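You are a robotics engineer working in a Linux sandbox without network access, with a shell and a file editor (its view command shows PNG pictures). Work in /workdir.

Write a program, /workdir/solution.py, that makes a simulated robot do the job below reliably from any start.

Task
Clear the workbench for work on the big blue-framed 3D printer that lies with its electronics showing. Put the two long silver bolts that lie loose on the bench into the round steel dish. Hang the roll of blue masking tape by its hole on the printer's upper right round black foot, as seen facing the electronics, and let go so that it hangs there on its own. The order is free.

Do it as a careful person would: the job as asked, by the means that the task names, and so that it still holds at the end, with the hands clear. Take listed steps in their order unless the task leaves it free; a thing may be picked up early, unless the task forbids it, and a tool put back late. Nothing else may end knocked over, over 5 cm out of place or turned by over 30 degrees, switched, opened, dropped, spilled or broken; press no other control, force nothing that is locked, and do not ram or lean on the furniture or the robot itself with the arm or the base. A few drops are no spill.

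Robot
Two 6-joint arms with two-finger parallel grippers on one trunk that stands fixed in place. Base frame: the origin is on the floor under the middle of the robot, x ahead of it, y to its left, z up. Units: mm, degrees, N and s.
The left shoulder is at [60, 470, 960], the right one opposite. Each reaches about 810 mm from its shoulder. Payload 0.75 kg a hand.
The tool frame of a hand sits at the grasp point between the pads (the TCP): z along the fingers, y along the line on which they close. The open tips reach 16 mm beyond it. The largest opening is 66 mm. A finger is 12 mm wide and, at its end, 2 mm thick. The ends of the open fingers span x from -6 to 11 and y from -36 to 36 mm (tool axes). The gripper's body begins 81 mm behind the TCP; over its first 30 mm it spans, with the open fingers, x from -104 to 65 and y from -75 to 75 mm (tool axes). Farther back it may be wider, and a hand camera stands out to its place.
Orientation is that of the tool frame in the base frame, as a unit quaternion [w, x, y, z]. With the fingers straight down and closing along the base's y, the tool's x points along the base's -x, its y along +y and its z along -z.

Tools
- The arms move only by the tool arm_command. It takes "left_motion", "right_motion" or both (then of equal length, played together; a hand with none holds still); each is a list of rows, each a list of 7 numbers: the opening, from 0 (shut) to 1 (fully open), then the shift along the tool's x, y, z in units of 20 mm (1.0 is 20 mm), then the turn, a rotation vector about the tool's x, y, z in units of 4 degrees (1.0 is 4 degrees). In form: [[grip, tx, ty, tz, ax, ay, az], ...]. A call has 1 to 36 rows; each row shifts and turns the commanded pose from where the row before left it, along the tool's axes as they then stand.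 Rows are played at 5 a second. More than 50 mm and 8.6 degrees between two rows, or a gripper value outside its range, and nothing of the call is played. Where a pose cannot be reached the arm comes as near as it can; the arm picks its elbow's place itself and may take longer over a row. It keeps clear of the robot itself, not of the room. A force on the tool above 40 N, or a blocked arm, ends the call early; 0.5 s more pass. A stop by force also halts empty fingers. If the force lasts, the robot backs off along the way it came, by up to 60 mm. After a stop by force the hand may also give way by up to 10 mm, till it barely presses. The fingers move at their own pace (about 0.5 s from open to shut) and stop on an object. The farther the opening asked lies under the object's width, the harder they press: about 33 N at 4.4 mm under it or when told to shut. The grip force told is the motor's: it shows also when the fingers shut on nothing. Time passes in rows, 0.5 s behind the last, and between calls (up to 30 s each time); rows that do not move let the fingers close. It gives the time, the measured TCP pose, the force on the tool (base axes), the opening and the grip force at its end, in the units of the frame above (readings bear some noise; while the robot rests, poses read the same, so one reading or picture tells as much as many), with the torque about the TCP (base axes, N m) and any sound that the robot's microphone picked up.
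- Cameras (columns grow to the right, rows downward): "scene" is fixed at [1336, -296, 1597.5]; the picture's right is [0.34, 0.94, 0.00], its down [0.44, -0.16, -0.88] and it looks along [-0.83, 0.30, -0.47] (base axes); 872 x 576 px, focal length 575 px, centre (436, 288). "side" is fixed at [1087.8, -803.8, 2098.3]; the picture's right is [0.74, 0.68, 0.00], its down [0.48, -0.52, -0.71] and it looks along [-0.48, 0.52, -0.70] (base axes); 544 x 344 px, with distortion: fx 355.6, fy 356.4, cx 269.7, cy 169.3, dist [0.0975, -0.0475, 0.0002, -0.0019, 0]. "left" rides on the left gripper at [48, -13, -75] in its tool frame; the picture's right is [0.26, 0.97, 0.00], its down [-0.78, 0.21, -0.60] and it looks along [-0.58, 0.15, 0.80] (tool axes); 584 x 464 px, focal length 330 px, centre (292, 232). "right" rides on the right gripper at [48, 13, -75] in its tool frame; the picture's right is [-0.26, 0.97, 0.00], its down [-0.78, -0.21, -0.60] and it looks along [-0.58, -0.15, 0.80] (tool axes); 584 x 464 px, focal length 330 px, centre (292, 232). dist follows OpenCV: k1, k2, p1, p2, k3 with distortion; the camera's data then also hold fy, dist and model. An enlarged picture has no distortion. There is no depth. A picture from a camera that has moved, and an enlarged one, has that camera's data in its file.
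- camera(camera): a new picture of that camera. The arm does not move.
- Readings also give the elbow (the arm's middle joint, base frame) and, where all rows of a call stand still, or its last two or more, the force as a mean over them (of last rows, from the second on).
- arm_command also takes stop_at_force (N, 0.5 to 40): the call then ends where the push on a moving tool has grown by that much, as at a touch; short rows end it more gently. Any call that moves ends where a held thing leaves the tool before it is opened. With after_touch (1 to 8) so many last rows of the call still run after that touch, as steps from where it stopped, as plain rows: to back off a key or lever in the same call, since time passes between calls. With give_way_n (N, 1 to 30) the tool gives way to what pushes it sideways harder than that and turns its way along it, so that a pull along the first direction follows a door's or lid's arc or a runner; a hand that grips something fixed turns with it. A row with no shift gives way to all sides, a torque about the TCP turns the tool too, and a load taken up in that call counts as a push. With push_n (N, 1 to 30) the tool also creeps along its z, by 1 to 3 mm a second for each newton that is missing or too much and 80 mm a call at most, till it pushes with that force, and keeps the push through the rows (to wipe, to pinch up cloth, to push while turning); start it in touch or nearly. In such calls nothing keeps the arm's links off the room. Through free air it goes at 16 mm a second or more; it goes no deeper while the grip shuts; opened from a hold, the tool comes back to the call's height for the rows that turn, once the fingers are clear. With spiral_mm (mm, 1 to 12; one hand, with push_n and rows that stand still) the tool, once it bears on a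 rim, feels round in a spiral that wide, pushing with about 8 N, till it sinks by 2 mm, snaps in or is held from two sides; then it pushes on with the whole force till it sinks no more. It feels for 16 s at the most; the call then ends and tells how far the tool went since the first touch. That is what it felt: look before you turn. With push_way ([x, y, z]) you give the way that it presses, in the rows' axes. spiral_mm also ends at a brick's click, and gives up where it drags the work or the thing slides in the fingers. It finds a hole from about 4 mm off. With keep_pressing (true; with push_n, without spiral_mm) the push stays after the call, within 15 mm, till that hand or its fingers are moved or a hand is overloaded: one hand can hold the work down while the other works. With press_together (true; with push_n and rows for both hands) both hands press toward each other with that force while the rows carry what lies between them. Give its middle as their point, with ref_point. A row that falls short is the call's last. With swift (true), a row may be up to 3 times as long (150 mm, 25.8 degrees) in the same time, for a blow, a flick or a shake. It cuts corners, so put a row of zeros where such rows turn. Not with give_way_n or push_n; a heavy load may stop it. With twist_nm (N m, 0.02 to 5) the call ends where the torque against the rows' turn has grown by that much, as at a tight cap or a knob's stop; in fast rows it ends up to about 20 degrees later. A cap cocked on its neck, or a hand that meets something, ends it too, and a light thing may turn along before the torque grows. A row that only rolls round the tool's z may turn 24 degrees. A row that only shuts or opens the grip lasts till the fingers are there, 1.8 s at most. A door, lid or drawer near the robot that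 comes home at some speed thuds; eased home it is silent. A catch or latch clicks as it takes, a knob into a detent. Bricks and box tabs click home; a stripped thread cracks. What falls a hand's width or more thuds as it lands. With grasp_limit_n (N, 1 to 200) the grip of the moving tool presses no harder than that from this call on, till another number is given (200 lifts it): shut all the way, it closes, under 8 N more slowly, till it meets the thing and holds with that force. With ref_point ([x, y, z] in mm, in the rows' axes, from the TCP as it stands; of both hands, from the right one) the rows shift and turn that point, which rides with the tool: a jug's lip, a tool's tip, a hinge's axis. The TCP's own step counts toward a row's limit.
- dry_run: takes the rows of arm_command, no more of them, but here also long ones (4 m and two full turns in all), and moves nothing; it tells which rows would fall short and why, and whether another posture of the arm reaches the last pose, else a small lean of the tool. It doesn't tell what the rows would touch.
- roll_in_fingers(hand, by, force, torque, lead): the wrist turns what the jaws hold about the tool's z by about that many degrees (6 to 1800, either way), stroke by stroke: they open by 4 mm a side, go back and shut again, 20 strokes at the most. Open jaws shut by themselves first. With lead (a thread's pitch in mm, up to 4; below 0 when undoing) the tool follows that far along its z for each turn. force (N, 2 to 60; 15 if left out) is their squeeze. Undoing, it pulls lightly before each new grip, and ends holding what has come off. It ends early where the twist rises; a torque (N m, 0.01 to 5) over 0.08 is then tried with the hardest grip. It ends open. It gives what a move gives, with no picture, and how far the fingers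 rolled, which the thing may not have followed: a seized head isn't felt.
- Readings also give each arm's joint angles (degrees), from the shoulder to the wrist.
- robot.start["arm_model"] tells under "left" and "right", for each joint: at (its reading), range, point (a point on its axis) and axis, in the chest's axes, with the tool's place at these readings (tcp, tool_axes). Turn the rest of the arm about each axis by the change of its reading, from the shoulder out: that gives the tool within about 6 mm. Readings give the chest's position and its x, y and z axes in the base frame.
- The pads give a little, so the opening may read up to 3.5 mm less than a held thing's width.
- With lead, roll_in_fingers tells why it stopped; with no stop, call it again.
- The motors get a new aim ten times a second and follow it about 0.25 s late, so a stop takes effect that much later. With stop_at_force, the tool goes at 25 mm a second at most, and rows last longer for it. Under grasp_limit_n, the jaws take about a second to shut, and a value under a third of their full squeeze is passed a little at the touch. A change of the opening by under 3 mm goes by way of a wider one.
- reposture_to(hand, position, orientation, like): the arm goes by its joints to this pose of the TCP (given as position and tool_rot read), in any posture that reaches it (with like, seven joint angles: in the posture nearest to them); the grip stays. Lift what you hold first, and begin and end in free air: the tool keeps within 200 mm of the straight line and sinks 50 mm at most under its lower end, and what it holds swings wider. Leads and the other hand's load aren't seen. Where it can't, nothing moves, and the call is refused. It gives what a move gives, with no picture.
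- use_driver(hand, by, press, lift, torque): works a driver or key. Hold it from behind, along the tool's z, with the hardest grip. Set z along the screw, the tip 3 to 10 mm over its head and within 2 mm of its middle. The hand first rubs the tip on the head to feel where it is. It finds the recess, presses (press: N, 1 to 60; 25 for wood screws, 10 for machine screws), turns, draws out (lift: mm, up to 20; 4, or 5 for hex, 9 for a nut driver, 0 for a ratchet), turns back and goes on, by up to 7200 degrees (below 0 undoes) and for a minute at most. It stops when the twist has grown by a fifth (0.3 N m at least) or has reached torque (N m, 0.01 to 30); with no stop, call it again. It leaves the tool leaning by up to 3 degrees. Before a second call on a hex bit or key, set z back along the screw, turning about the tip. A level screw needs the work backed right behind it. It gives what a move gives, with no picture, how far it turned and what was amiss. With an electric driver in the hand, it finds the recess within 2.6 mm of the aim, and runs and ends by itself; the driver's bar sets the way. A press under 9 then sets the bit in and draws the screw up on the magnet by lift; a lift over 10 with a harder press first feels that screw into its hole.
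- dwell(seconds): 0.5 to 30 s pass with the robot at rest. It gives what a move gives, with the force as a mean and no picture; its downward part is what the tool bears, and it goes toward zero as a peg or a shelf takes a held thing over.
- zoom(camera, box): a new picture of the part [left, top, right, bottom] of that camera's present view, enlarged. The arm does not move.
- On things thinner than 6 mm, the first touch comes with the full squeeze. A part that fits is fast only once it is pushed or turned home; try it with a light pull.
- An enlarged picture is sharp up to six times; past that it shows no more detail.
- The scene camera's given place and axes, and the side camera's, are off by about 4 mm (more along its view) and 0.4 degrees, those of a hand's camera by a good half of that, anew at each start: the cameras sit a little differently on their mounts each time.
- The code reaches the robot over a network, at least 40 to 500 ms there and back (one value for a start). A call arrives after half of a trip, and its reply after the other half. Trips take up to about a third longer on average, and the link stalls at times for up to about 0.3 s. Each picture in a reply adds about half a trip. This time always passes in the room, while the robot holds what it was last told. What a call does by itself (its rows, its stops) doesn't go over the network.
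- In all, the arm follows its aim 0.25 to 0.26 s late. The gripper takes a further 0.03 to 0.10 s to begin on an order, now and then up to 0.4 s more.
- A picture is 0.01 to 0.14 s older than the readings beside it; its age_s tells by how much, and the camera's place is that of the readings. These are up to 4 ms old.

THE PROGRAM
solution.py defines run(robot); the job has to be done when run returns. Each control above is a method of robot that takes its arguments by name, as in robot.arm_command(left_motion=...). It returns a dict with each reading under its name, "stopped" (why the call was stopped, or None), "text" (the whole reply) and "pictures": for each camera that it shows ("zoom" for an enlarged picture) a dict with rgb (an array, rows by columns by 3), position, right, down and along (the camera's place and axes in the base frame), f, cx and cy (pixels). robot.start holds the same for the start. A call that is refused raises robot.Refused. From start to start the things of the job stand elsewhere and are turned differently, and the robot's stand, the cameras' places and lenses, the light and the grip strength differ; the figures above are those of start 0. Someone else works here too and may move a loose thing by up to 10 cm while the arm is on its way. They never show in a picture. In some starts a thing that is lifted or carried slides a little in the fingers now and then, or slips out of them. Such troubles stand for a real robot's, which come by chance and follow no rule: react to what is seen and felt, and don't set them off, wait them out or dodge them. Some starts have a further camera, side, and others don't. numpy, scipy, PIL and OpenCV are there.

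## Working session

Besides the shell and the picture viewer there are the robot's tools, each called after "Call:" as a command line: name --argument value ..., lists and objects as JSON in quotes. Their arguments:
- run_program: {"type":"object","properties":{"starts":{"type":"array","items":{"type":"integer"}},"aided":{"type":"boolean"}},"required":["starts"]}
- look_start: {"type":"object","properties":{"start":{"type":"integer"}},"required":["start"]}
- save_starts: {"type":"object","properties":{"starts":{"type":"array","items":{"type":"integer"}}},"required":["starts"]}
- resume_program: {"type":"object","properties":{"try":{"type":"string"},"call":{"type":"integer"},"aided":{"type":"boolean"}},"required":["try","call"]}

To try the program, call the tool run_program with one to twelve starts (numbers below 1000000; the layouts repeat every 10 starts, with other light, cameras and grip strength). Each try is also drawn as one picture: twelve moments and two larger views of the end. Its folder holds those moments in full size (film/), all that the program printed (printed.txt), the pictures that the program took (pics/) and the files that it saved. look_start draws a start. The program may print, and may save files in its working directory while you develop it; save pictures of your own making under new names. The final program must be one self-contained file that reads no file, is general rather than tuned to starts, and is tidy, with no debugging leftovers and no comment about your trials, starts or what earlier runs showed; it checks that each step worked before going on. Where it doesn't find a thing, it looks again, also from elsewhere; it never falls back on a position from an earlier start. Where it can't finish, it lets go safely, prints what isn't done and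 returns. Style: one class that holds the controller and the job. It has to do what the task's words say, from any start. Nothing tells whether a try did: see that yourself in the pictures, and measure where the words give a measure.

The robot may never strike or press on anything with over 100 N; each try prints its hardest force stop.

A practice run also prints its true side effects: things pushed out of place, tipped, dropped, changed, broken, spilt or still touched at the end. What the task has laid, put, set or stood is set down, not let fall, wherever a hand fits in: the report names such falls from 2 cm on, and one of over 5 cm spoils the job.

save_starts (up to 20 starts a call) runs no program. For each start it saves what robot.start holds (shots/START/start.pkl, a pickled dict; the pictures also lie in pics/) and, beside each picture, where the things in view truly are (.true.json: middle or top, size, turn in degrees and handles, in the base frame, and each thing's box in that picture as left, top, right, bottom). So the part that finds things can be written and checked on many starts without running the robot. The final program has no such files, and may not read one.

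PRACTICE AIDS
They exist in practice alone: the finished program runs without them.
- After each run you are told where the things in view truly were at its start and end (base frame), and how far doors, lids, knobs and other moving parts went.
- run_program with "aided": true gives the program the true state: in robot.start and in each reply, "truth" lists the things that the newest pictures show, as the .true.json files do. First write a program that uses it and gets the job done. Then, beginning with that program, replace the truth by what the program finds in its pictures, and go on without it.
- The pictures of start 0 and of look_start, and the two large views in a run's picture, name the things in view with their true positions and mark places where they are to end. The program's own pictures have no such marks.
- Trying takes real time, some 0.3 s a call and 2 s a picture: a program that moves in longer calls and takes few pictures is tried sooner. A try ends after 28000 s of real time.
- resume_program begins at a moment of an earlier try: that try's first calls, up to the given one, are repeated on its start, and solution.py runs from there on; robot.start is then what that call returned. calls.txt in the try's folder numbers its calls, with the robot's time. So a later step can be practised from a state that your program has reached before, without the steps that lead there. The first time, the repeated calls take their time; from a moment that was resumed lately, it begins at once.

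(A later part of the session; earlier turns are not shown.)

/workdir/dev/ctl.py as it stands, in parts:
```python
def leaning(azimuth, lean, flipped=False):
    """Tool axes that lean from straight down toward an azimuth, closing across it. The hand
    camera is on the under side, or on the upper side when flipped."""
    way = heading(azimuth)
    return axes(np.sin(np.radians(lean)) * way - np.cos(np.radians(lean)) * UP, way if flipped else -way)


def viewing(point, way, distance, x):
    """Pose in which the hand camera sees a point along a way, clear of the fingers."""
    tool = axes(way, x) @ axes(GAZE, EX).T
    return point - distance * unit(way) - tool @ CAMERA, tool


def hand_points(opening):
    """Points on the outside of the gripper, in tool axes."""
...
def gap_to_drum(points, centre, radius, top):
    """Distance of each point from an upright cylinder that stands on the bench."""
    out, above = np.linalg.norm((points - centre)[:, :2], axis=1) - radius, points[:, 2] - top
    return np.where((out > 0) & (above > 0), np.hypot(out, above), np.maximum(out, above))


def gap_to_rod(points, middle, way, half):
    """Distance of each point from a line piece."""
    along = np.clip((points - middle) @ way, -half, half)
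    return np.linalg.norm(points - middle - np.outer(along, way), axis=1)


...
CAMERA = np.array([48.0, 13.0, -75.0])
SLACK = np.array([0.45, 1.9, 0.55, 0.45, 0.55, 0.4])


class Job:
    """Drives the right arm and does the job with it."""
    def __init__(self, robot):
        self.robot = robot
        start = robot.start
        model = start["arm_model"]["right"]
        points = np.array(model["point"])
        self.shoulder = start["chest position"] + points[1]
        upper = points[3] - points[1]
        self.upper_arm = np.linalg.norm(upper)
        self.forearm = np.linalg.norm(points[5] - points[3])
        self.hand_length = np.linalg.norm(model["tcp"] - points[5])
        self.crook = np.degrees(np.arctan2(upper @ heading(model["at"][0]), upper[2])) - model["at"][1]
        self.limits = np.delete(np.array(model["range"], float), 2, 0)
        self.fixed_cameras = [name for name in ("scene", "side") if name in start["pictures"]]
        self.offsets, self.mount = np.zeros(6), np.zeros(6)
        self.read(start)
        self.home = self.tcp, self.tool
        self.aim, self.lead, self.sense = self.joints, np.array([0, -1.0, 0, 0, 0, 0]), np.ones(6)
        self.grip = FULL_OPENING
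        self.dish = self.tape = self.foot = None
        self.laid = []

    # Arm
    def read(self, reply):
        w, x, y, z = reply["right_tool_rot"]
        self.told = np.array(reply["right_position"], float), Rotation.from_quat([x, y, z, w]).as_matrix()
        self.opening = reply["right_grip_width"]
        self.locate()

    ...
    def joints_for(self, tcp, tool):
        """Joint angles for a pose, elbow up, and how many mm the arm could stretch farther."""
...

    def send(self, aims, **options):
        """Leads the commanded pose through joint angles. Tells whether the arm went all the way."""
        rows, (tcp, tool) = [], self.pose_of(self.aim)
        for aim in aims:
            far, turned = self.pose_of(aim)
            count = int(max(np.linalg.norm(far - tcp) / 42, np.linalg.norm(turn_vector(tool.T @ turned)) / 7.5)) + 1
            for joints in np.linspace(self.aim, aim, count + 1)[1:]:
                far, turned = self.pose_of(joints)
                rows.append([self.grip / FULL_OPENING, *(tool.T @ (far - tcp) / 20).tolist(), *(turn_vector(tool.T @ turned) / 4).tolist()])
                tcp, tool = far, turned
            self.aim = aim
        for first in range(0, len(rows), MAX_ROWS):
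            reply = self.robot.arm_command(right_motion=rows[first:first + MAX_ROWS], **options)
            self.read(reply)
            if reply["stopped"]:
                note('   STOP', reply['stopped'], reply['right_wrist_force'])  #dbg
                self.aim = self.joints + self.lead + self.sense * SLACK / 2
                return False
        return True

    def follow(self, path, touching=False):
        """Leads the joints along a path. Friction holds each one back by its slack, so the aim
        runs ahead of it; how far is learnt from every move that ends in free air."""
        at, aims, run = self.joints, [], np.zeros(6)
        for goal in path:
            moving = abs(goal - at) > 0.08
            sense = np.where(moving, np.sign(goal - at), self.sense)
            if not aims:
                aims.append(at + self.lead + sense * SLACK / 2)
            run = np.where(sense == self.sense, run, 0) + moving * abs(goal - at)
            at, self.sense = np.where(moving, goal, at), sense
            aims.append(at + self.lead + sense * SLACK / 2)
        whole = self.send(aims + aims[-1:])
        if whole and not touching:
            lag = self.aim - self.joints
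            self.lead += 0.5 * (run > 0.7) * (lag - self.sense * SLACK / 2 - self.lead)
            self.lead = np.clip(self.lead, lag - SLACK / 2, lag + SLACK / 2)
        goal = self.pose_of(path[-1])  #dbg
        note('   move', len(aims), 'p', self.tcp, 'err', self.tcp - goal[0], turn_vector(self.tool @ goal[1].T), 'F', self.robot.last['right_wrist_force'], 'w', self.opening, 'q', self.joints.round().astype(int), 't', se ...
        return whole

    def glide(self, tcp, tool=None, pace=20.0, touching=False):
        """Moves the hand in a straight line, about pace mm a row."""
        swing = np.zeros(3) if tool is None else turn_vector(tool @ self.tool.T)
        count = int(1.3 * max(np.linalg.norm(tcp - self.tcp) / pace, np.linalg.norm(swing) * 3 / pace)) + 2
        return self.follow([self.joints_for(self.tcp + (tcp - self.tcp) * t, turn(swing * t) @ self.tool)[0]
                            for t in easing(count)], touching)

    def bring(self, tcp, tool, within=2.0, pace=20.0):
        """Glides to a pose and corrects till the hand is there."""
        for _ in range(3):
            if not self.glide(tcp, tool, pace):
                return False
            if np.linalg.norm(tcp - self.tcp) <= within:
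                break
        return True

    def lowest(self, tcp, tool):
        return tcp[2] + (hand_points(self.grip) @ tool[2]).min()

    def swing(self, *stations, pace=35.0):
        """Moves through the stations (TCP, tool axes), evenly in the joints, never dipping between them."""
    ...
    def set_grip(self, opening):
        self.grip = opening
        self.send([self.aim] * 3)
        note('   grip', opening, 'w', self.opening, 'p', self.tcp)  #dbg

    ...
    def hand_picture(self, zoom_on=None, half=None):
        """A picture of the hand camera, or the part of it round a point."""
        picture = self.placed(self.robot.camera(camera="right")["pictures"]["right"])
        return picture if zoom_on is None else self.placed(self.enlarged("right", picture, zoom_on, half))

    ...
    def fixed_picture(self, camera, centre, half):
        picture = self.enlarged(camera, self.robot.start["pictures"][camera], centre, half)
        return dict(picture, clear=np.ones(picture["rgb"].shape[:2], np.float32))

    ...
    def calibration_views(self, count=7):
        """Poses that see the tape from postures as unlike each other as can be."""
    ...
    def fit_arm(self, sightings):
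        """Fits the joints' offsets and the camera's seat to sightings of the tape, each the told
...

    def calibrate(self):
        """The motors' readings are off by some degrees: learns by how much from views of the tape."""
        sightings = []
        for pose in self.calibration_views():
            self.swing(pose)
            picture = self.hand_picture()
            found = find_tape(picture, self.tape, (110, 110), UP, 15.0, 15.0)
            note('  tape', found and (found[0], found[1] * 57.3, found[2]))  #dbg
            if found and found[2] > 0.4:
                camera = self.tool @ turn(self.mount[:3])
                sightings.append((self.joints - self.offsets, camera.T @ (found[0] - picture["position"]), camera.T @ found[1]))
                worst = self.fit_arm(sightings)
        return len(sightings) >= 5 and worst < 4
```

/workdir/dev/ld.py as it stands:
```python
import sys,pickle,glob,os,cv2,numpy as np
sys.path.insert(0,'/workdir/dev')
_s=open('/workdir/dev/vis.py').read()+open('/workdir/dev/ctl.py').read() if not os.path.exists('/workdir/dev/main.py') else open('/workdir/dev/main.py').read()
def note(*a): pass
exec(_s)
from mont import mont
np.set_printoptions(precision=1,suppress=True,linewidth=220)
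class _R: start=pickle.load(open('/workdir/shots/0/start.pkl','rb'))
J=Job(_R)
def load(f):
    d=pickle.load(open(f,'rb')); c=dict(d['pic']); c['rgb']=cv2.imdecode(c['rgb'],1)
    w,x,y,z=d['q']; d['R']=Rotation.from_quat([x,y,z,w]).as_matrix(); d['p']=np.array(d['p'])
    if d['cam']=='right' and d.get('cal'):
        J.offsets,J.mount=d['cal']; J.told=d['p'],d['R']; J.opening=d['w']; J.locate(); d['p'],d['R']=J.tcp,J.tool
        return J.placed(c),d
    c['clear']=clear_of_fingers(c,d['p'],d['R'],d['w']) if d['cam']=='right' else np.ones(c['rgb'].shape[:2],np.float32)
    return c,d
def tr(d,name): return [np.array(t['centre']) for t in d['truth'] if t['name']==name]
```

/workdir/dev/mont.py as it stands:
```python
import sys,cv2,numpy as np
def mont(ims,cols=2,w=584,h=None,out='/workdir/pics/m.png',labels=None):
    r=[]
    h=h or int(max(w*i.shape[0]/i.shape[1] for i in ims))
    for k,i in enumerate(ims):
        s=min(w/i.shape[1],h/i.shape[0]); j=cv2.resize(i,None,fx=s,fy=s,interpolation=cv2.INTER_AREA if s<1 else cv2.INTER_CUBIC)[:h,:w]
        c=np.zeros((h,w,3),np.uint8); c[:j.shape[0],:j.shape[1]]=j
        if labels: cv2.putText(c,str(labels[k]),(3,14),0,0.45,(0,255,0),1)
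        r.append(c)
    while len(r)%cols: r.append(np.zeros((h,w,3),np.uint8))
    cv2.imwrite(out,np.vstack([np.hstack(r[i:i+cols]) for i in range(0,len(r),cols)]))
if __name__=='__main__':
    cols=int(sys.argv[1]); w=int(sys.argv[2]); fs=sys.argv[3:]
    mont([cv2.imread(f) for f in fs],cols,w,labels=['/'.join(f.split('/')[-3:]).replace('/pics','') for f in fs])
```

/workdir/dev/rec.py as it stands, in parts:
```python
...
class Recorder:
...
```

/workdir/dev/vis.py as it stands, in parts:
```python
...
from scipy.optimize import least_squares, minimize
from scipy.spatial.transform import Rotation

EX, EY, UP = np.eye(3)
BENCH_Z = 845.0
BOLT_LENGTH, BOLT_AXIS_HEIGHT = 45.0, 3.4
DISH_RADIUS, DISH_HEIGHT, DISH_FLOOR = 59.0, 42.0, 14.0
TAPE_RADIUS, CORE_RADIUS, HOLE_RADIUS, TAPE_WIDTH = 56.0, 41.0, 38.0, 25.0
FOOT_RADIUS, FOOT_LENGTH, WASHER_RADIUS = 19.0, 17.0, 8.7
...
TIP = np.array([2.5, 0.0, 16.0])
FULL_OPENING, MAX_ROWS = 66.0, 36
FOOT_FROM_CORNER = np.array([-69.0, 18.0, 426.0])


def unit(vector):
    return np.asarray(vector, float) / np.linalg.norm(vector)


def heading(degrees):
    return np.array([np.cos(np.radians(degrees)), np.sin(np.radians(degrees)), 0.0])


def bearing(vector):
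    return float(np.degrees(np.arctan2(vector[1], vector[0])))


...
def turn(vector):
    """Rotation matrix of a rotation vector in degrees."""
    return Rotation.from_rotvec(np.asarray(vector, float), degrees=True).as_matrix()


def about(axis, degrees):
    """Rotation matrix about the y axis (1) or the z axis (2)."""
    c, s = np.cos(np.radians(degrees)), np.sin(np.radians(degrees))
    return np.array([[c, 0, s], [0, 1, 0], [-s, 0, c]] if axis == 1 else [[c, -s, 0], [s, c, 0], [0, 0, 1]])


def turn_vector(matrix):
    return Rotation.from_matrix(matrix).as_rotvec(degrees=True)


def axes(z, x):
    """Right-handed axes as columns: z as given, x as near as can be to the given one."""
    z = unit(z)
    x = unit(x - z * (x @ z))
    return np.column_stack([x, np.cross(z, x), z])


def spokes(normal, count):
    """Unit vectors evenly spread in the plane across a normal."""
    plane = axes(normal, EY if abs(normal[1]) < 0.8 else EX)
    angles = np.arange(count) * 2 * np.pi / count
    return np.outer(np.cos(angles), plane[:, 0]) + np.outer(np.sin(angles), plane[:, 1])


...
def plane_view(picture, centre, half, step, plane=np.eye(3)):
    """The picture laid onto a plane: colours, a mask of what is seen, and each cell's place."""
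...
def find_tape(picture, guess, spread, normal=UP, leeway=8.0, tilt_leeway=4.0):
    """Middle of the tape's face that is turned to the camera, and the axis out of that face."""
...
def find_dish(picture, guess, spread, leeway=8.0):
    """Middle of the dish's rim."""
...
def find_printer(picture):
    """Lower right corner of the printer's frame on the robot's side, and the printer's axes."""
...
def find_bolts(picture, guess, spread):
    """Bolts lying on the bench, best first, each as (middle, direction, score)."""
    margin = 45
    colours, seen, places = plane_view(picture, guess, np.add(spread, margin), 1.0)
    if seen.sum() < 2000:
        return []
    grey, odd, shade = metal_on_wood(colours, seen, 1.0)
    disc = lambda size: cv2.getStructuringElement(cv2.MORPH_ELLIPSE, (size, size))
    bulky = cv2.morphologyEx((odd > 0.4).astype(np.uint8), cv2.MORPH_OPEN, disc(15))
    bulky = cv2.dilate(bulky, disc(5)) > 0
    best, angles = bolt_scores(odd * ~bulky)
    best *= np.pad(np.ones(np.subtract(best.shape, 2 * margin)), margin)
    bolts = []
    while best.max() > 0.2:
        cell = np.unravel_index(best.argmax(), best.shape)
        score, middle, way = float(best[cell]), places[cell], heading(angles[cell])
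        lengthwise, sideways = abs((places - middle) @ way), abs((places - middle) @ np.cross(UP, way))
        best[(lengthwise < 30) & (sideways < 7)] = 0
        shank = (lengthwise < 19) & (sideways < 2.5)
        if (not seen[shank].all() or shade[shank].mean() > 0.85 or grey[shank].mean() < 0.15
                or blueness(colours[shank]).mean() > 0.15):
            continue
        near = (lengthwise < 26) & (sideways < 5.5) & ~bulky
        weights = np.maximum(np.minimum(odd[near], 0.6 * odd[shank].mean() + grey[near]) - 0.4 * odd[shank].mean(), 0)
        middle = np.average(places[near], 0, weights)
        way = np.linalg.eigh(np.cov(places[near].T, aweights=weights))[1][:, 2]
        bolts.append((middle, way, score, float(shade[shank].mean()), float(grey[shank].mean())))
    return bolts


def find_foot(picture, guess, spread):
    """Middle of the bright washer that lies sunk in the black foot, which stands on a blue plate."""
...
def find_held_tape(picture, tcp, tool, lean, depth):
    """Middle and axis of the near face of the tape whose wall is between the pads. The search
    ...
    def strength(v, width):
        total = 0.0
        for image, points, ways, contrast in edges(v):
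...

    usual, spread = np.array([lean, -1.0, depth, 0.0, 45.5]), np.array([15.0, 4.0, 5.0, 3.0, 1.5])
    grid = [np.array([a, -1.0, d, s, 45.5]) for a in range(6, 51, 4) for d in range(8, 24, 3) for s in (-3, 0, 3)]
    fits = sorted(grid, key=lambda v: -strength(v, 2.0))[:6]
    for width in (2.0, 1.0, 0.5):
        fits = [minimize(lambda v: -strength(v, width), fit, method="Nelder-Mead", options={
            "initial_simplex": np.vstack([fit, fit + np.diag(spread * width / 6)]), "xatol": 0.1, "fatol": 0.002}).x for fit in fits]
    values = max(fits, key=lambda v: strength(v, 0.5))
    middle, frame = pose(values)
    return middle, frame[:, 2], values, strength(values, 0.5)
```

View /workdir/pics/m.png

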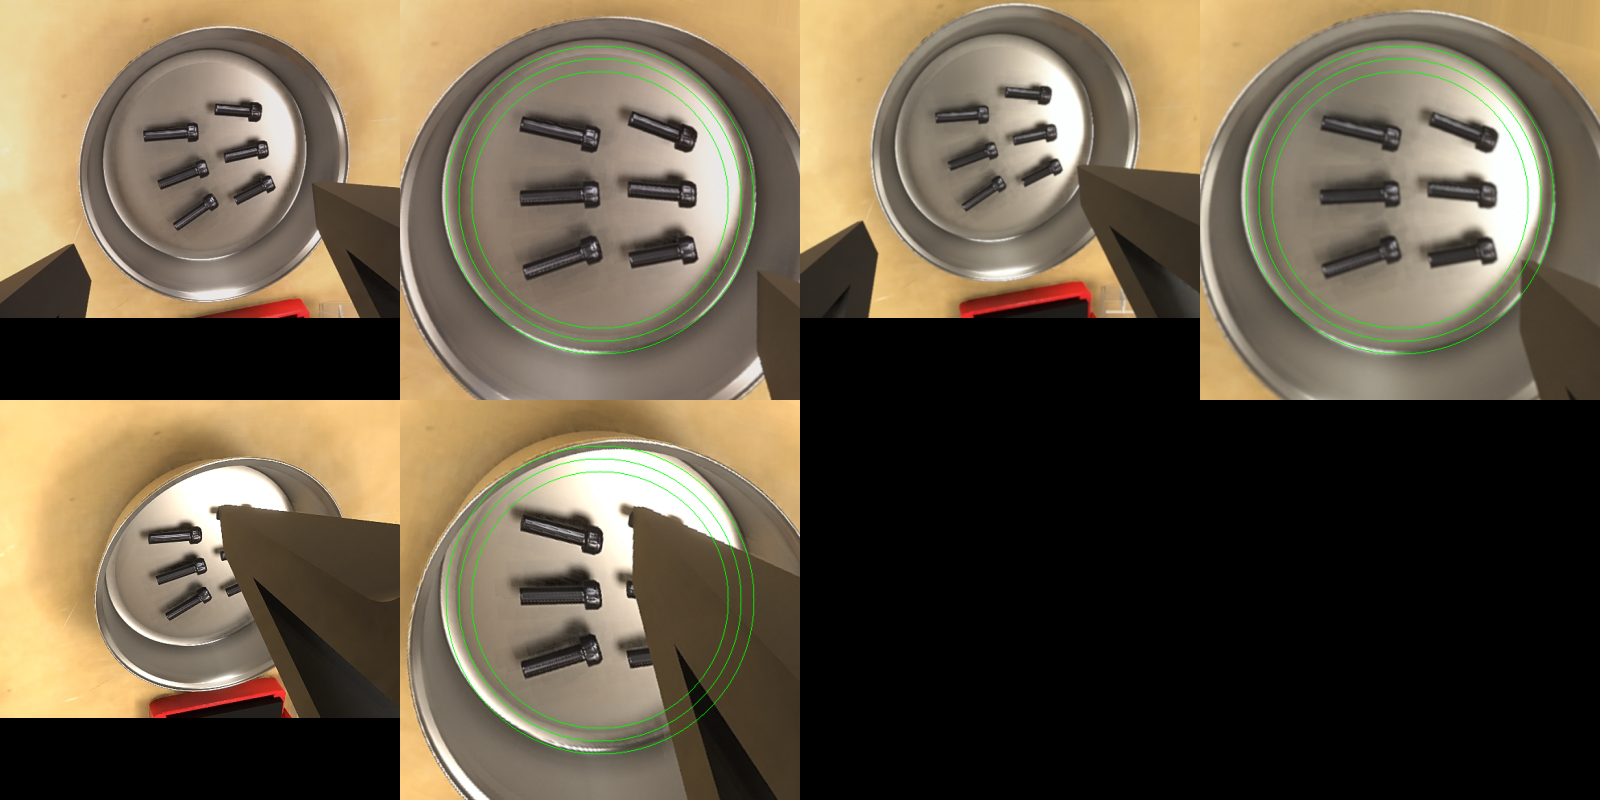

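```bash
cd /workdir/dev; python3 - <<'EOF'
s=open('vis.py').read()
s=s.replace("DISH_RADIUS, DISH_HEIGHT, DISH_FLOOR = 59.0, 42.0, 14.0","DISH_RADIUS, DISH_HEIGHT, FLOOR_RADIUS, FLOOR_HEIGHT = 60.0, 42.0, 48.0, 14.0")
s=s.replace("    return middle, frame[:, 2], values, strength(values, 0.5)\n","    note('  held', values, strength(values, 0.5))  #dbg\n    return (middle, frame[:, 2]) if strength(values, 0.5) > 0.6 else None\n")
s=s.replace("bolts.append((middle, way, score, float(shade[shank].mean()), float(grey[shank].mean())))","bolts.append((middle, way, score))")
s+='''

def dish_contents(picture, dish):
    """Places on the dish's floor that things cover, measured from the middle of the floor."""
    floor = np.array([*dish[:2], BENCH_Z + FLOOR_HEIGHT + BOLT_AXIS_HEIGHT])
    colours, seen, places = plane_view(picture, floor, 62.0, 1.0)
    light = np.log(colours.mean(2).astype(np.float32) + 10)
    dark = cv2.morphologyEx(light, cv2.MORPH_BLACKHAT, cv2.getStructuringElement(cv2.MORPH_ELLIPSE, (15, 15)))
    covered = cv2.morphologyEx((seen & (dark > 0.55)).astype(np.uint8), cv2.MORPH_OPEN, np.ones((2, 2))) > 0
    return (places - floor)[covered & (np.linalg.norm(places - floor, axis=2) < FLOOR_RADIUS - 4)]
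'''
open('vis.py','w').write(s)
c=open('ctl.py').read()
c=c.replace("SLACK = np.array([0.45, 1.9, 0.55, 0.45, 0.55, 0.4])\n","")
c=c.replace('''    def send(self''','''    def half_slack(self, joints):
        """How far friction lets each joint trail its aim; the shoulder's grows as the arm reaches out."""
        return np.array([0.22, 0.88 + 0.01 * max(joints[1], 0), 0.33, 0.22, 0.27, 0.2])

    def send(self''')
c=c.replace("self.aim = self.joints + self.lead + self.sense * SLACK / 2","self.aim = self.joints - self.offsets")
c=c.replace("at + self.lead + sense * SLACK / 2","at + self.lead + sense * self.half_slack(at)")
c=c.replace('''            lag = self.aim - self.joints
            self.lead += 0.5 * (run > 0.7) * (lag - self.sense * SLACK / 2 - self.lead)
            self.lead = np.clip(self.lead, lag - SLACK / 2, lag + SLACK / 2)''','''            lag, slack = self.aim - self.joints, self.half_slack(self.joints)
            self.lead += 0.4 * (run > 0.7) * (lag - self.sense * slack - self.lead)
            self.lead = np.clip(self.lead, lag - slack - 0.3, lag + slack + 0.3)''')
c=c.replace('''def bring(self, tcp, tool, within=2.0, pace=20.0):''','''def bring(self, tcp, tool, within=4.0, pace=20.0):''')
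c=c.replace("        self.laid = []\n","        self.bolts, self.laid = [], []\n        self.way_back = []\n")
a=c.index("    def calibrate(self):")
c=c[:a]+'''    def calibrate(self):
        """The motors' readings are off by some degrees: learns by how much from views of the tape."""
        sightings, worst = [], np.inf
        for pose in self.calibration_views():
            self.swing(pose)
            picture = self.hand_picture()
            found = find_tape(picture, self.tape, (110, 110), UP, 15.0, 15.0)
            note('  tape', found and (found[0], found[1] * 57.3, found[2]))  #dbg
            if not found or found[2] < 0.4:
                continue
            if np.linalg.norm(found[0] - self.tape) > (25 if sightings else 40):
                return False
            camera = self.tool @ turn(self.mount[:3])
            sightings.append((self.joints - self.offsets, camera.T @ (found[0] - picture["position"]), camera.T @ found[1]))
            worst = self.fit_arm(sightings)
        return len(sightings) >= 5 and worst < 3.5
'''
open('ctl.py','w').write(c)
EOF
cat > job.py <<'EOF'

    # Finding things

    def withdraw(self):
        """Takes the hand up from where it works and back to where it started."""
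        if self.way_back:
            self.swing(*self.way_back)
            self.way_back = []
        self.rise(BENCH_Z + 110)
        self.swing(self.home)

    def rise(self, height):
        """Lifts the hand, drawing it in a little, till all of it is above a height."""
        lift = height - self.lowest(self.tcp, self.tool)
        if lift > 5:
            self.glide(self.tcp + lift * (UP - 0.3 * heading(bearing(self.tcp - self.shoulder))))

    def overviews(self, height):
        """Pictures of the bench from one place after another, each with the middle and the half
        size of the part that it shows at that height above the bench."""
        self.withdraw()
        tiles = [np.array([x, y, BENCH_Z + height]) for x in (450, 660) for y in (-420, -130)]
        for camera in self.fixed_cameras:
            yield [(self.fixed_picture(camera, tile, np.array([160, 200, 10])), tile, (115, 155)) for tile in tiles]
        for tile in tiles:
            pose = self.view_of(tile, 330.0)
            if pose:
                self.swing(pose)
                yield [(self.hand_picture(), tile, (170, 200))]

    def view_of(self, point, distance):
        """The steepest safe pose that shows a point on the bench to the hand camera."""
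        ahead = bearing(point - self.shoulder)
        for lean, side in product(range(10, 61, 5), (0, 20, 40)):
            tcp, tool = viewing(point, leaning(ahead + side, lean)[:, 2], distance, -heading(ahead + side))
            if self.ease(tcp, tool) > 20 and self.room(tcp + hand_points(FULL_OPENING) @ tool.T) > 25:
                return tcp, tool
        return None

    def search(self, finder, height):
        """Looks all over the bench for a round thing that stands so high."""
        for views in self.overviews(height):
            finds = [found for found in (finder(picture, tile, half, leeway=1.0) for picture, tile, half in views) if found]
            note('  search', finder.__name__, [(f[0], f[2]) for f in finds])  #dbg
            best = max(finds, key=lambda found: found[2], default=None)
            if best and best[2] > 0.35:
                return best[0]
        return None

    def search_tape(self):
        self.tape = self.search(find_tape, TAPE_WIDTH)
        return self.tape is not None

    def search_dish(self):
        self.dish = self.search(find_dish, DISH_HEIGHT)
        return self.dish is not None

    def search_printer(self):
        """Finds the printer's frame, and from it about where its upper right foot is."""
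        for camera in self.fixed_cameras * 2:
            corner, cover = find_printer(self.fixed_picture(camera, np.array([600, 300, BENCH_Z + 220]), np.array([450, 500, 260])))
            note('  printer', camera, corner, cover)  #dbg
            if cover > 0.3:
                self.foot = np.array([*corner[:2], BENCH_Z + 10.0]) + FOOT_FROM_CORNER
                return True
        return False

    def loose_bolts(self, picture, middle, half):
        """The bolts on the bench in a picture, without what lies in the dish or out of reach."""
        return [bolt for bolt in find_bolts(picture, middle, half)
                if bolt[2] > 0.28 and np.linalg.norm((bolt[0] - self.shoulder)[:2]) < BOLT_REACH
                and np.linalg.norm((bolt[0] - self.dish)[:2]) > FLOOR_RADIUS]

    def search_bolts(self, shunned):
        """Looks all over the bench till it sees a bolt that is at none of the shunned places."""
        for views in self.overviews(BOLT_AXIS_HEIGHT):
            self.bolts = []
            for bolt in sorted((b for view in views for b in self.loose_bolts(*view)), key=lambda b: -b[2]):
                if all(np.linalg.norm(bolt[0] - place) > 12 for place in shunned + [b[0] for b in self.bolts]):
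                    self.bolts.append(bolt)
            note('  search bolts', self.bolts)  #dbg
            if self.bolts:
                return True
        return False

    def room(self, points):
        """Least distance of points from the printer, its belt ends and the dish."""
        gaps = [np.inf]
        if self.foot is not None:
            gaps.append(np.maximum(self.foot[1] - 27 - points[:, 1], self.foot[0] - 10 - points[:, 0]).min())
            gaps += [gap_to_rod(points, self.foot + belt, EY, 50.0).min() - 12 for belt in BELTS_FROM_FOOT]
        if self.dish is not None:
            gaps.append(gap_to_drum(points, self.dish, DISH_RADIUS, BENCH_Z + DISH_HEIGHT).min())
        return min(gaps)

    # Tape

    def hanging_pose(self, middle, axis):
        """Tool axes for hanging the tape as it is held, and by how many degrees they leave it
        askew: where the arm is too short to hold it square to the foot, it goes on at a slant."""
        square = axes(-EX, UP) @ axes(axis, EY).T

        def worth(choice):
            tool = turn(choice[0] * UP) @ turn(choice[1] * EX) @ square
            poses = [(self.hole_at(gap, drop) - tool @ middle, tool) for gap, drop in ((35, 10), (0, 19))]
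            twist = self.joints_for(*poses[0])[0][5]
            return min(*(self.ease(*pose) for pose in poses), 16) * 1.5 - choice[0] - 0.05 * abs(choice[1] + 20) - 99 * (twist < 0)

        askew, roll = max(product(range(0, 31, 2), range(-45, 16, 4)), key=worth)
        return turn(askew * UP) @ turn(roll * EX) @ square, askew

    def hole_at(self, gap, drop):
        """Middle of the tape's near face with its far face a gap from the foot's plate."""
        return self.foot + [FOOT_LENGTH / 2 - TAPE_WIDTH - gap, 0.0, -drop]

    def stations(self, tool):
        """The way from over the bench to beside the foot, round the printer's corner."""
        return [(np.array([430.0, self.foot[1] - 260, BENCH_Z + 220]), turn(-45 * EX) @ tool),
                (self.foot + [-45, -205, -80], turn(-20 * EX) @ tool)]

    def nominal_hold(self, lean):
        """Middle and axis of the tape's upper face, in tool axes, when it is grasped at that lean."""
        frame = about(1, 180 - lean)
        return TIP + frame @ [0.6 * GRASP_DEPTH * np.tan(np.radians(lean)), 46.0, GRASP_DEPTH], frame[:, 2]

    def measure_foot(self):
        """Finds the foot with the hand camera from two sides and crosses the lines of sight."""
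        tool = self.hanging_pose(*self.nominal_hold(35))[0]
        self.rise(BENCH_Z + 90)
        self.swing(*self.stations(tool))
        self.way_back = self.stations(tool)[::-1]
        sights = []
        for azimuth, rise, distance in ((22, -4, 180), (8, 20, 180), (24, 14, 200), (14, 6, 220)):
            way = heading(azimuth) + np.tan(np.radians(rise)) * UP
            poses = [viewing(self.foot, way, distance, turn(roll * EX) @ EY) for roll in range(-60, 1, 10)]
            pose = max(poses, key=lambda p: min(self.ease(*p), 25) - 99 * (self.joints_for(*p)[0][5] < 0))
            if self.ease(*pose) < 3:
                continue
            self.swing(pose)
            picture = self.hand_picture(self.foot, np.array([10, 55, 55]))
            found = find_foot(picture, self.foot, 45.0)
            note('  foot', found, self.ease(*pose))  #dbg
            if found:
                sights.append((found[0], unit(found[0] - picture["position"])))
                weights = [np.eye(3) - 0.99 * np.outer(sight, sight) for _, sight in sights]
                self.foot = np.linalg.solve(sum(weights), sum(w @ place for w, (place, _) in zip(weights, sights)))
                if len(sights) > 1 and max(np.linalg.norm(np.cross(self.foot - place, sight)) for place, sight in sights) < 3:
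                    note('  FOOT', self.foot)  #dbg
                    return True
        return False

    def tape_grasp(self):
        """Tool axes and lean for taking the tape by its wall: upright, since it then slides least
        in the fingers, but leaning enough to reach both the tape and the foot."""
        needed = 20 + self.hanging_pose(*self.nominal_hold(20))[1]
        ahead, best = bearing(self.tape - self.shoulder), (-np.inf, None, None)
        for lean, side in product((24, 28, 32, 36, 40), range(0, 81, 8)):
            tool = leaning(ahead + side, lean, True)
            tcp = self.tape - tool @ self.nominal_hold(lean)[0]
            ease, room = self.ease(tcp, tool), self.room(tcp + hand_points(TAPE_OPENING) @ tool.T)
            worth = min(ease, 20) + min(room, 20) - 0.3 * abs(lean - needed - 4) - 0.05 * abs(side - 24)
            if ease > 3 and room > 3 and worth > best[0]:
                best = worth, tool, lean
        note('  tape grasp', best[0], best[2], needed)  #dbg
        return best[1:]

    def pick_tape(self):
        """Takes the tape up, looking again all the way down. Gives the lean, or None."""
        tool, lean = self.tape_grasp()
        if tool is None:
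            return None
        self.grip = TAPE_OPENING
        middle, back = self.nominal_hold(lean)[0], UP - 0.3 * heading(bearing(tool[:, 2]))
        above = lambda height: self.tape - tool @ middle + height * back
        self.rise(BENCH_Z + 80)
        self.swing(*self.way_back, (above(95), tool))
        self.way_back = []
        for height, spread in ((32, 110), (0, 40), (None, 20)):
            found = find_tape(self.hand_picture(), self.tape, (spread, spread), leeway=2.0, tilt_leeway=2.0)
            note('  tape', found and (found[0], found[2]))  #dbg
            shift = np.linalg.norm(found[0] - self.tape) if found else np.inf
            if found:
                self.tape = np.array([*found[0][:2], BENCH_Z + TAPE_WIDTH])
            if shift > (25 if height else 12):
                self.glide(self.tcp + max(above(70)[2] - self.tcp[2], 0) * back)
                self.tape = self.tape if found else None
                return None
            if height is not None:
                self.bring(above(height), tool, within=5.0, pace=12.0)
        self.set_grip(0.0)
        if not 12 < self.opening < 25:
            self.set_grip(TAPE_OPENING)
        self.glide(self.tcp + 70 * back, pace=10.0)
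        if self.holds_tape():
            return lean
        self.tape = None
        return None

    def holds_tape(self):
        return self.grip == 0 and self.opening > 10

    def held_tape(self, hold):
        """How the tape sits in the fingers now; as before if it cannot be made out."""
        lean = np.degrees(np.arctan2(hold[1][0], -hold[1][2]))
        return find_held_tape(self.hand_picture(), self.tcp, self.tool, lean, (hold[0] - TIP) @ hold[1]) or hold

    def thread_tape(self, hold):
        """Carries the held tape to the foot and seats it there. Tells whether it sits."""
        hold = self.held_tape(hold)
        tool, askew = self.hanging_pose(*hold)
        way = self.stations(tool)
        self.swing(*way, (self.hole_at(50, 6) - 15 * EY - tool @ hold[0], tool), pace=24.0)
        self.way_back = way[::-1] if self.tcp[2] > way[1][0][2] - 60 else []
        for _ in range(3):
            if not self.holds_tape():
                break
            hold = self.held_tape(hold)
            tool, askew = self.hanging_pose(*hold)
            touch = PLATE_HALF_WIDTH * np.tan(np.radians(askew))
            note('  askew', askew, self.ease(self.hole_at(0, 19) - tool @ hold[0], tool))  #dbg
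            for gap, drop, pace in ((24 + touch, 9, 10.0), (7 + touch, 11, 6.0), (touch - 3, 17, 4.0), (touch - 3, 22, 4.0)):
                goal = self.hole_at(gap, drop) - tool @ hold[0]
                if not (self.bring(goal, tool, 5.0, pace) if gap > 20 else self.glide(goal, tool, pace, touching=drop > 15)):
                    break
                hold = self.held_tape(hold) if drop != 17 else hold
                off = self.tcp + self.tool @ hold[0] - self.hole_at(touch, 19)
                note('  off', off)  #dbg
            else:
                if off[0] > -5 and abs(off[1]) < 9 and off[2] < 6:
                    return True
            self.glide(self.hole_at(45, 8) - tool @ hold[0], tool, 8.0)
        return False

    def tape_hangs(self):
        """Tells whether the hand camera sees the tape hang from the foot."""
        found = find_tape(self.hand_picture(), self.hole_at(2, 19), (20, 20), -EX, 6.0, 10.0)
        note('  hung', found and (found[0] - self.hole_at(0, 19), found[1] * 57.3, found[2]))  #dbg
        return bool(found) and found[2] > 0.3 and np.linalg.norm(found[0] - self.hole_at(2, 19)) < 14

    def lay_tape_back(self, hold):
        """Sets the held tape down flat where it was taken from."""
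        tool = self.tape_grasp()[0]
        tool = turn(np.degrees(np.cross(tool @ hold[1], UP))) @ tool
        self.swing(*self.way_back, (self.tape + 50 * UP - tool @ hold[0], tool), pace=24.0)
        self.way_back = []
        self.glide(self.tape - 2 * UP - tool @ hold[0], tool, 8.0, touching=True)
        self.set_grip(TAPE_OPENING)
        self.rise(BENCH_Z + 70)

    def hang_tape(self):
        if not any(self.measure_foot() for _ in range(2)):
            return False
        for _ in range(7):
            if self.tape is None and not self.search_tape():
                return False
            lean = self.pick_tape()
            if lean is None:
                continue
            if self.thread_tape(self.nominal_hold(lean)):
                self.set_grip(32.0)
                self.set_grip(52.0)
                self.glide(self.tcp + [-50, -12, 0], pace=8.0)
                self.robot.dwell(seconds=2.0)
                self.tape = None
                if self.tape_hangs():
                    return True
            elif self.holds_tape():
                self.lay_tape_back(self.held_tape(self.nominal_hold(lean)))
            else:
                self.tape = None
        return False

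    # Bolts

    def inspect_dish(self):
        """Looks down into the dish for its place and for what lies in it."""
        for _ in range(3):
            pose = None if self.dish is None else self.view_of(self.dish, 240.0)
            if pose:
                self.rise(BENCH_Z + 75)
                self.swing(*self.way_back, pose)
                self.way_back = []
                picture = self.hand_picture()
                found = find_dish(picture, self.dish, (110, 110), leeway=2.0)
                note('  dish', found)  #dbg
                if found and found[2] > 0.3:
                    shift, self.dish = np.linalg.norm(found[0] - self.dish), found[0]
                    if shift < 25:
                        self.contents = dish_contents(picture, self.dish)
                        return True
                    continue
            if not self.search_dish():
                return False
        return False

    def bolt_grasp(self, middle, way):
        """Where the fingertips take a bolt, the tool axes and the opening. The hand leans along
        the bolt, as it must to reach into the dish, and keeps clear of what lies about."""
        others = [bolt for bolt in self.bolts if np.linalg.norm(bolt[0] - middle) > 6]
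        best = -np.inf, None
        for azimuth, lean, tilt, slide, opening in product(bearing(way) + np.array([0, 180]), (22, 32, 12), (0, -12, 12, -24, 24), (0, -9, 9), (26, 18)):
            tool = turn(tilt * way) @ leaning(azimuth, lean)
            tip = np.array([*(middle + slide * way)[:2], BENCH_Z + 2.0])
            points = tip + (hand_points(opening) - TIP) @ tool.T
            room = min(self.room(points), *(gap_to_rod(points, *b[:2], BOLT_LENGTH / 2).min() - 4 for b in others), 8)
            if self.tape is not None:
                room = min(room, gap_to_drum(points, self.tape, TAPE_RADIUS, BENCH_Z + TAPE_WIDTH).min())
            ease = min(self.ease(tip + lift * UP - tool @ TIP, tool) for lift in (0, 60))
            twist = self.joints_for(tip - tool @ TIP, tool)[0][5]
            worth = (2 * room + min(ease, 20) + 3 * min(ease, 5) - 0.15 * abs(lean - 22) - 0.25 * abs(tilt)
                     - 0.3 * abs(slide) + 0.25 * opening - 0.02 * abs(twist))
            if ease > 1 and worth > best[0]:
                best = worth, (tip, tool, opening)
        return best[1]

    def pick_bolt(self, middle, way):
        """Takes a bolt up, looking again on the way down. Gives its middle and its direction in
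        tool axes, or None."""
        for height in (85, 85, 85, 22, 22, 22):
            grasp = self.bolt_grasp(middle, way)
            if grasp is None:
                return None
            tip, tool, self.grip = grasp
            pose = tip + height * UP - tool @ TIP, tool
            if np.linalg.norm((pose[0] - self.tcp)[:2]) > 20 or np.linalg.norm(turn_vector(tool @ self.tool.T)) > 25:
                self.rise(BENCH_Z + 70)
                self.swing((pose[0] + (85 - height) * UP, tool))
            elif height == 85:
                continue
            if height < 85:
                self.bring(*pose, pace=15.0)
            self.bolts = self.loose_bolts(self.hand_picture(), middle, (120, 120))
            note('  bolts', self.bolts)  #dbg
            if not self.bolts:
                return None
            found = min(self.bolts, key=lambda bolt: np.linalg.norm(bolt[0] - middle))
            steady = np.linalg.norm(found[0] - middle) < 8 and abs(found[1] @ way) > 0.96
            tip, middle, way = tip + found[0] - middle, *found[:2]
            if steady and height < 85:
                break
        else:
            return None
        self.glide(tip - 4 * UP - tool @ TIP, tool, 6.0, touching=True)
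        if (self.tcp + self.tool @ TIP)[2] > BENCH_Z + 4:
            self.glide(tip - 8 * UP - tool @ TIP, tool, 6.0, touching=True)
        self.set_grip(0.0)
        across = self.tool[:, 1]
        way = unit(np.cross(UP, across))
        hold = self.tool.T @ (middle - self.tcp) * [1, 0, 1], self.tool.T @ way
        if not self.holds_bolt():
            self.set_grip(grasp[2])
        self.glide(self.tcp + 66 * UP, pace=12.0)
        return hold if self.holds_bolt() else None

    def holds_bolt(self):
        return self.grip == 0 and 2 < self.opening < 10

    def bolt_place(self, hold):
        """Tool axes and the bolt's middle, from the middle of the dish's floor, for laying the
        held bolt where neither it nor the fingers touch the wall or what lies there already."""
        floor = np.array([*self.dish[:2], BENCH_Z + FLOOR_HEIGHT + BOLT_AXIS_HEIGHT])
        rod = np.linspace(-1, 1, 9)[:, None] * BOLT_LENGTH / 2
        things = np.vstack([self.contents, [[0, 0, -99]], *(middle + rod * way for middle, way in self.laid)])
        nearest = cKDTree(things)
        level = hold[1] * np.sign(hold[1][0])
        hand = hand_points(RELEASE_OPENING) - hold[0]
        best = -np.inf, None
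        for angle, radius, slant, slide, tilt, sense in product(range(0, 360, 15), (31, 35), (0,), (-6, 0, 6), (0, 10, 20), (-1, 1)):
            out, way = heading(angle), sense * heading(angle + 90 + slant)
            middle = radius * out + slide * way
            tool = turn(-tilt * np.cross(UP, out)) @ axes(way, EY @ np.eye(3) * 0 + np.cross(UP, way)) @ axes(level, EY).T
            if tool[2, 2] > 0:
                tool = turn(180 * way) @ tool
            ease = self.ease(floor + middle - tool @ hold[0], tool)
            if ease < 3:
                continue
            points, bolt = middle + hand @ tool.T, middle + rod * way
            rim = DISH_HEIGHT - FLOOR_HEIGHT - BOLT_AXIS_HEIGHT
            wall = FLOOR_RADIUS + (DISH_RADIUS - 3 - FLOOR_RADIUS) * np.clip(points[:, 2] / rim, 0, 1)
            inside = np.maximum(wall - np.linalg.norm(points[:, :2], axis=1), points[:, 2] - rim)
            gaps = np.array([inside.min(), FLOOR_RADIUS - 1 - np.linalg.norm(bolt, axis=1).max(),
                             nearest.query(bolt)[0].min() - 3, nearest.query(points[:12])[0].min() - 1])
            twist = self.joints_for(floor + middle - tool @ hold[0], tool)[0][5]
            worth = -np.exp(-gaps / 3).sum() * 10 + 0.2 * min(ease, 18) - 0.03 * tilt - 0.01 * abs(twist)
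            if worth > best[0]:
                best = worth, (tool, middle, way), gaps, (angle, radius, slide, tilt, ease)
        note('  place', best[0], *best[2:])  #dbg
        return best[1]

    def lay_bolt(self, hold):
        """Lays the held bolt on the dish's floor. Tells whether it did."""
        for _ in range(4):
            place = self.bolt_place(hold)
            if place is None:
                break
            tool, middle, way = place
            above = lambda height: np.array([*self.dish[:2], BENCH_Z + FLOOR_HEIGHT + BOLT_AXIS_HEIGHT + height]) + middle - tool @ hold[0]
            self.swing((above(48), tool), pace=28.0)
            for height in (2, None):
                if not self.holds_bolt():
                    return False
                found = find_dish(self.hand_picture(), self.dish, (15, 15), leeway=2.0)
                note('  dish', found)  #dbg
                if not found or np.linalg.norm(found[0] - self.dish) > 10:
                    break
                if height is not None:
                    self.dish = found[0] if found[2] > 0.3 else self.dish
                    if np.linalg.norm((above(0) - self.tcp)[:2]) > 3:
                        self.glide(above(44), tool, 10.0)
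                    self.glide(above(height), tool, 8.0, touching=True)
            else:
                if self.tcp[2] > above(7)[2]:
                    self.glide(above(-2), tool, 6.0, touching=True)
                held = self.holds_bolt()
                self.set_grip(RELEASE_OPENING)
                self.glide(self.tcp + 55 * unit(UP - tool[:, 2]), pace=10.0)
                if held:
                    self.laid.append((middle, way))
                return held
            self.rise(BENCH_Z + 65)
            if not self.inspect_dish():
                break
        return False

    def stow_bolts(self):
        """Puts the loose bolts into the dish. Gives how many are missing there."""
        shunned = []
        for _ in range(10):
            if not self.inspect_dish() or len(self.laid) == BOLT_COUNT:
                break
            if not self.bolts and not self.search_bolts(shunned):
                break
            middle, way, _ = self.bolts[0]
            rest = self.bolts[1:]
            hold = self.pick_bolt(middle, way)
            note('  hold', hold)  #dbg
            self.bolts = rest if hold and self.lay_bolt(hold) else []
        return BOLT_COUNT - len(self.laid)

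    def work(self):
        self.search_printer()
        self.search_dish()
        for _ in range(4):
            if self.search_tape() and self.calibrate():
                break
        print('tape', self.hang_tape())
        print('bolts missing', self.stow_bolts())
        self.withdraw()
EOF
python3 - <<'EOF'
s=open('/workdir/dev/vis.py').read()
s=s.replace("FOOT_FROM_CORNER = np.array([-69.0, 18.0, 426.0])\n","""FOOT_FROM_CORNER = np.array([-69.0, 18.0, 426.0])
BELTS_FROM_FOOT = np.array([[231.0, -68.0, -370.0], [231.0, -68.0, -14.0]])
PLATE_HALF_WIDTH = 21.0
BOLT_COUNT, BOLT_REACH = 2, 700.0
GRASP_DEPTH, TAPE_OPENING, RELEASE_OPENING = 18.0, 42.0, 12.0
""")
s=s.replace("from scipy.spatial.transform","from scipy.spatial import cKDTree\nfrom scipy.spatial.transform")
open('/workdir/dev/vis.py','w').write(s)
l=open('/workdir/dev/ld.py').read()
l=l.replace("open('/workdir/dev/ctl.py').read() if","open('/workdir/dev/ctl.py').read()+open('/workdir/dev/job.py').read() if")
open('/workdir/dev/ld.py','w').write(l)
EOF
cat > go.py <<'EOF'

def run(robot):
    robot = Recorder(robot); robot.job = Job(robot); robot.job.work()
EOF
cat > t19.py <<'EOF'
import ld
from ld import *
import time
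ld.note=lambda *a: print(*a)
c,d=load(sorted(glob.glob('/workdir/runs/008_start1/*rightZ_run.pkl'))[-1]); J.contents=dish_contents(c,np.array([609.3,-229,887])); print(len(J.contents),J.contents.min(0),J.contents.max(0))
J.offsets=np.zeros(6)
for dx,dy in ((0,0),(0,50),(50,0),(50,100)):
    o=np.array([dx,dy,0.]); J.foot=o+[288,91,1281]; J.tape=o+[570,-100,870]; J.dish=o+[610,-280,887]; J.laid=[]
    t=time.time(); Rg,lean=J.tape_grasp(); hold=J.nominal_hold(lean); print('==',dx,dy,'lean',lean,time.time()-t)
    for th in (lean,lean-12):
        h=J.nominal_hold(th); R,ask=J.hanging_pose(*h); 
        back=UP-0.3*heading(bearing(Rg[:,2])); S=[(J.tape-Rg@hold[0],Rg),(J.tape-Rg@hold[0]+70*back,Rg),*J.stations(R),(J.hole_at(50,6)-15*EY-R@h[0],R),(J.hole_at(0,19)-R@h[0],R)]
        Q=[J.joints_for(*s)[0] for s in S]; ring=np.vstack([h[0]+56*spokes(h[1],24)-k*h[1] for k in (0,25)]); P=np.vstack([hand_points(18),ring])
        room=[round(min(J.room(p+P@T.T) for p,T in map(J.pose_of,np.linspace(a,b,20)))) for a,b in zip(Q[:-2],Q[1:-1])]
        print(' th',th,'askew',ask,'ease',[round(J.ease(*s)) for s in S],'twist',[round(q[5]) for q in Q],'room',room)
    for azimuth, rise, distance in ((22, -4, 180), (8, 20, 180), (24, 14, 200), (14, 6, 220)):
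        way = heading(azimuth) + np.tan(np.radians(rise)) * UP
        poses = [viewing(J.foot, way, distance, turn(roll * EX) @ EY) for roll in range(-60, 1, 10)]
        pose = max(poses, key=lambda p: min(J.ease(*p), 25) - 99 * (J.joints_for(*p)[0][5] < 0)); print('  view',round(J.ease(*pose)),J.joints_for(*pose)[0].round(),round(J.room(pose[0]+hand_points(66)@pose[1].T)),end='')
    print()
    T=leaning(0,22); hold=(TIP+T.T@[0,0,1.4],T.T@EX)
    for k in range(2):
        t=time.time(); tool,m,w=J.bolt_place(hold); J.laid.append((m,w)); print('   ',m,w,tool[:,2],round(time.time()-t,1))
EOF
python3 t19.py
```

```text
655 [-26. -23.   0.] [25. 38.  0.]
  tape grasp 40.0 24 20
== 0 0 lean 24 0.03741049766540527
 th 24 askew 0 ease [24, 23, 29, 36, 25, 26] twist [151, 152, 128, 139, 150, 149] room [23, 33, 84, 20]
 th 12 askew 0 ease [24, 23, 30, 29, 26, 26] twist [151, 152, 145, 146, 149, 149] room [23, 31, 85, 20]
  view 38 [ 92.  14.  52. -63.  70.  88.] 46  view 48 [ 96.  22.  64. -99.  78. 117.] 55  view 50 [ 95.   5.  83. -92.  62. 116.] 57  view 47 [101.  17.  59. -82.  79. 104.] 91
  place -4.4907588620257854 [7.8 8.7 5.4 2.5] (285, 31, 0, 20, np.float64(32.5220608924069))
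    [  8.  -29.9   0. ] [-1.  -0.3 -0. ] [ 0.4 -0.2 -0.9] 0.2
  place -10.2886162793636 [4.2 1.9 6.2 3.3] (0, 35, -6, 20, np.float64(28.029885994093604))
    [35.  6.  0.] [-0. -1. -0.] [ 0.3  0.4 -0.9] 0.2
  tape grasp 40.0 28 24
== 0 50 lean 28 0.03740501403808594
 th 28 askew 0 ease [22, 25, 31, 40, 29, 21] twist [150, 150, 119, 135, 142, 139] room [27, 34, 86, 20]
 th 16 askew 8 ease [22, 25, 31, 35, 27, 19] twist [150, 150, 129, 140, 144, 142] room [27, 33, 84, 26]
  view 28 [ 91.  21.  46. -65.  64. 109.] 47  view 32 [ 95.  33.  49. -99.  74. 122.] 52  view 49 [ 95.  16.  69. -90.  61. 111.] 57  view 25 [ 99.  27.  44. -82.  76. 109.] 90
  place -4.518703933940905 [7.8 8.7 5.4 2.5] (285, 31, 0, 20, np.float64(27.95797885895054))
    [  8.  -29.9   0. ] [-1.  -0.3 -0. ] [ 0.4 -0.2 -0.9] 0.2
  place -10.216497149836005 [4.2 1.9 6.2 3.3] (0, 35, -6, 20, np.float64(25.01091903574543))
    [35.  6.  0.] [-0. -1. -0.] [ 0.3  0.4 -0.9] 0.2
  tape grasp 38.08959028632932 28 20
== 50 0 lean 28 0.03757143020629883
 th 28 askew 0 ease [19, 24, 26, 43, 28, 29] twist [150, 151, 120, 132, 147, 146] room [23, 31, 88, 18]
 th 16 askew 0 ease [19, 24, 35, 33, 26, 28] twist [150, 151, 140, 142, 149, 147] room [23, 30, 89, 17]
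  view 37 [ 85.  14.  52. -59.  65.  84.] 46  view 49 [ 90.  21.  65. -99.  72. 118.] 55  view 43 [ 88.   5.  83. -92.  55. 116.] 57  view 54 [ 94.  15.  61. -81.  72. 104.] 91
  place -4.420638801721323 [7.8 8.7 5.4 2.5] (285, 31, 0, 20, np.float64(22.292224813828696))
    [  8.  -29.9   0. ] [-1.  -0.3 -0. ] [ 0.4 -0.2 -0.9] 0.1
  place -10.908872562900651 [4.2 1.9 6.2 3.3] (0, 35, -6, 20, np.float64(14.694152189490069))
    [35.  6.  0.] [-0. -1. -0.] [ 0.3  0.4 -0.9] 0.2
  tape grasp 24.32097831820124 40 46
== 50 100 lean 40 0.03648495674133301
 th 40 askew 6 ease [7, 18, 9, 20, 13, 16] twist [146, 147, 104, 144, 162, 154] room [27, 34, 101, 21]
 th 28 askew 18 ease [7, 18, 9, 20, 12, 16] twist [146, 147, 104, 145, 163, 154] room [27, 32, 99, 20]
  view 20 [ 85.  29.  41. -71.  53. 145.] 51  view 14 [  88.   44.   36. -104.   63.  151.] 46  view 34 [ 88.  28.  50. -85.  55. 103.] 57  view 20 [ 92.  34.  40. -87.  64. 142.] 90
  place -5.57691440120549 [7.8 8.7 3.7 3.4] (330, 31, 0, 20, np.float64(13.951191087309198))
    [ 26.8 -15.5   0. ] [-0.5 -0.9 -0. ] [ 0.5  0.2 -0.9] 0.1
  place -13.487296131586271 [3.9 5.4 1.  3.1] (330, 35, 0, 20, np.float64(12.999220001305304))
    [ 30.3 -17.5   0. ] [-0.5 -0.9 -0. ] [ 0.5  0.2 -0.9] 0.1
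```

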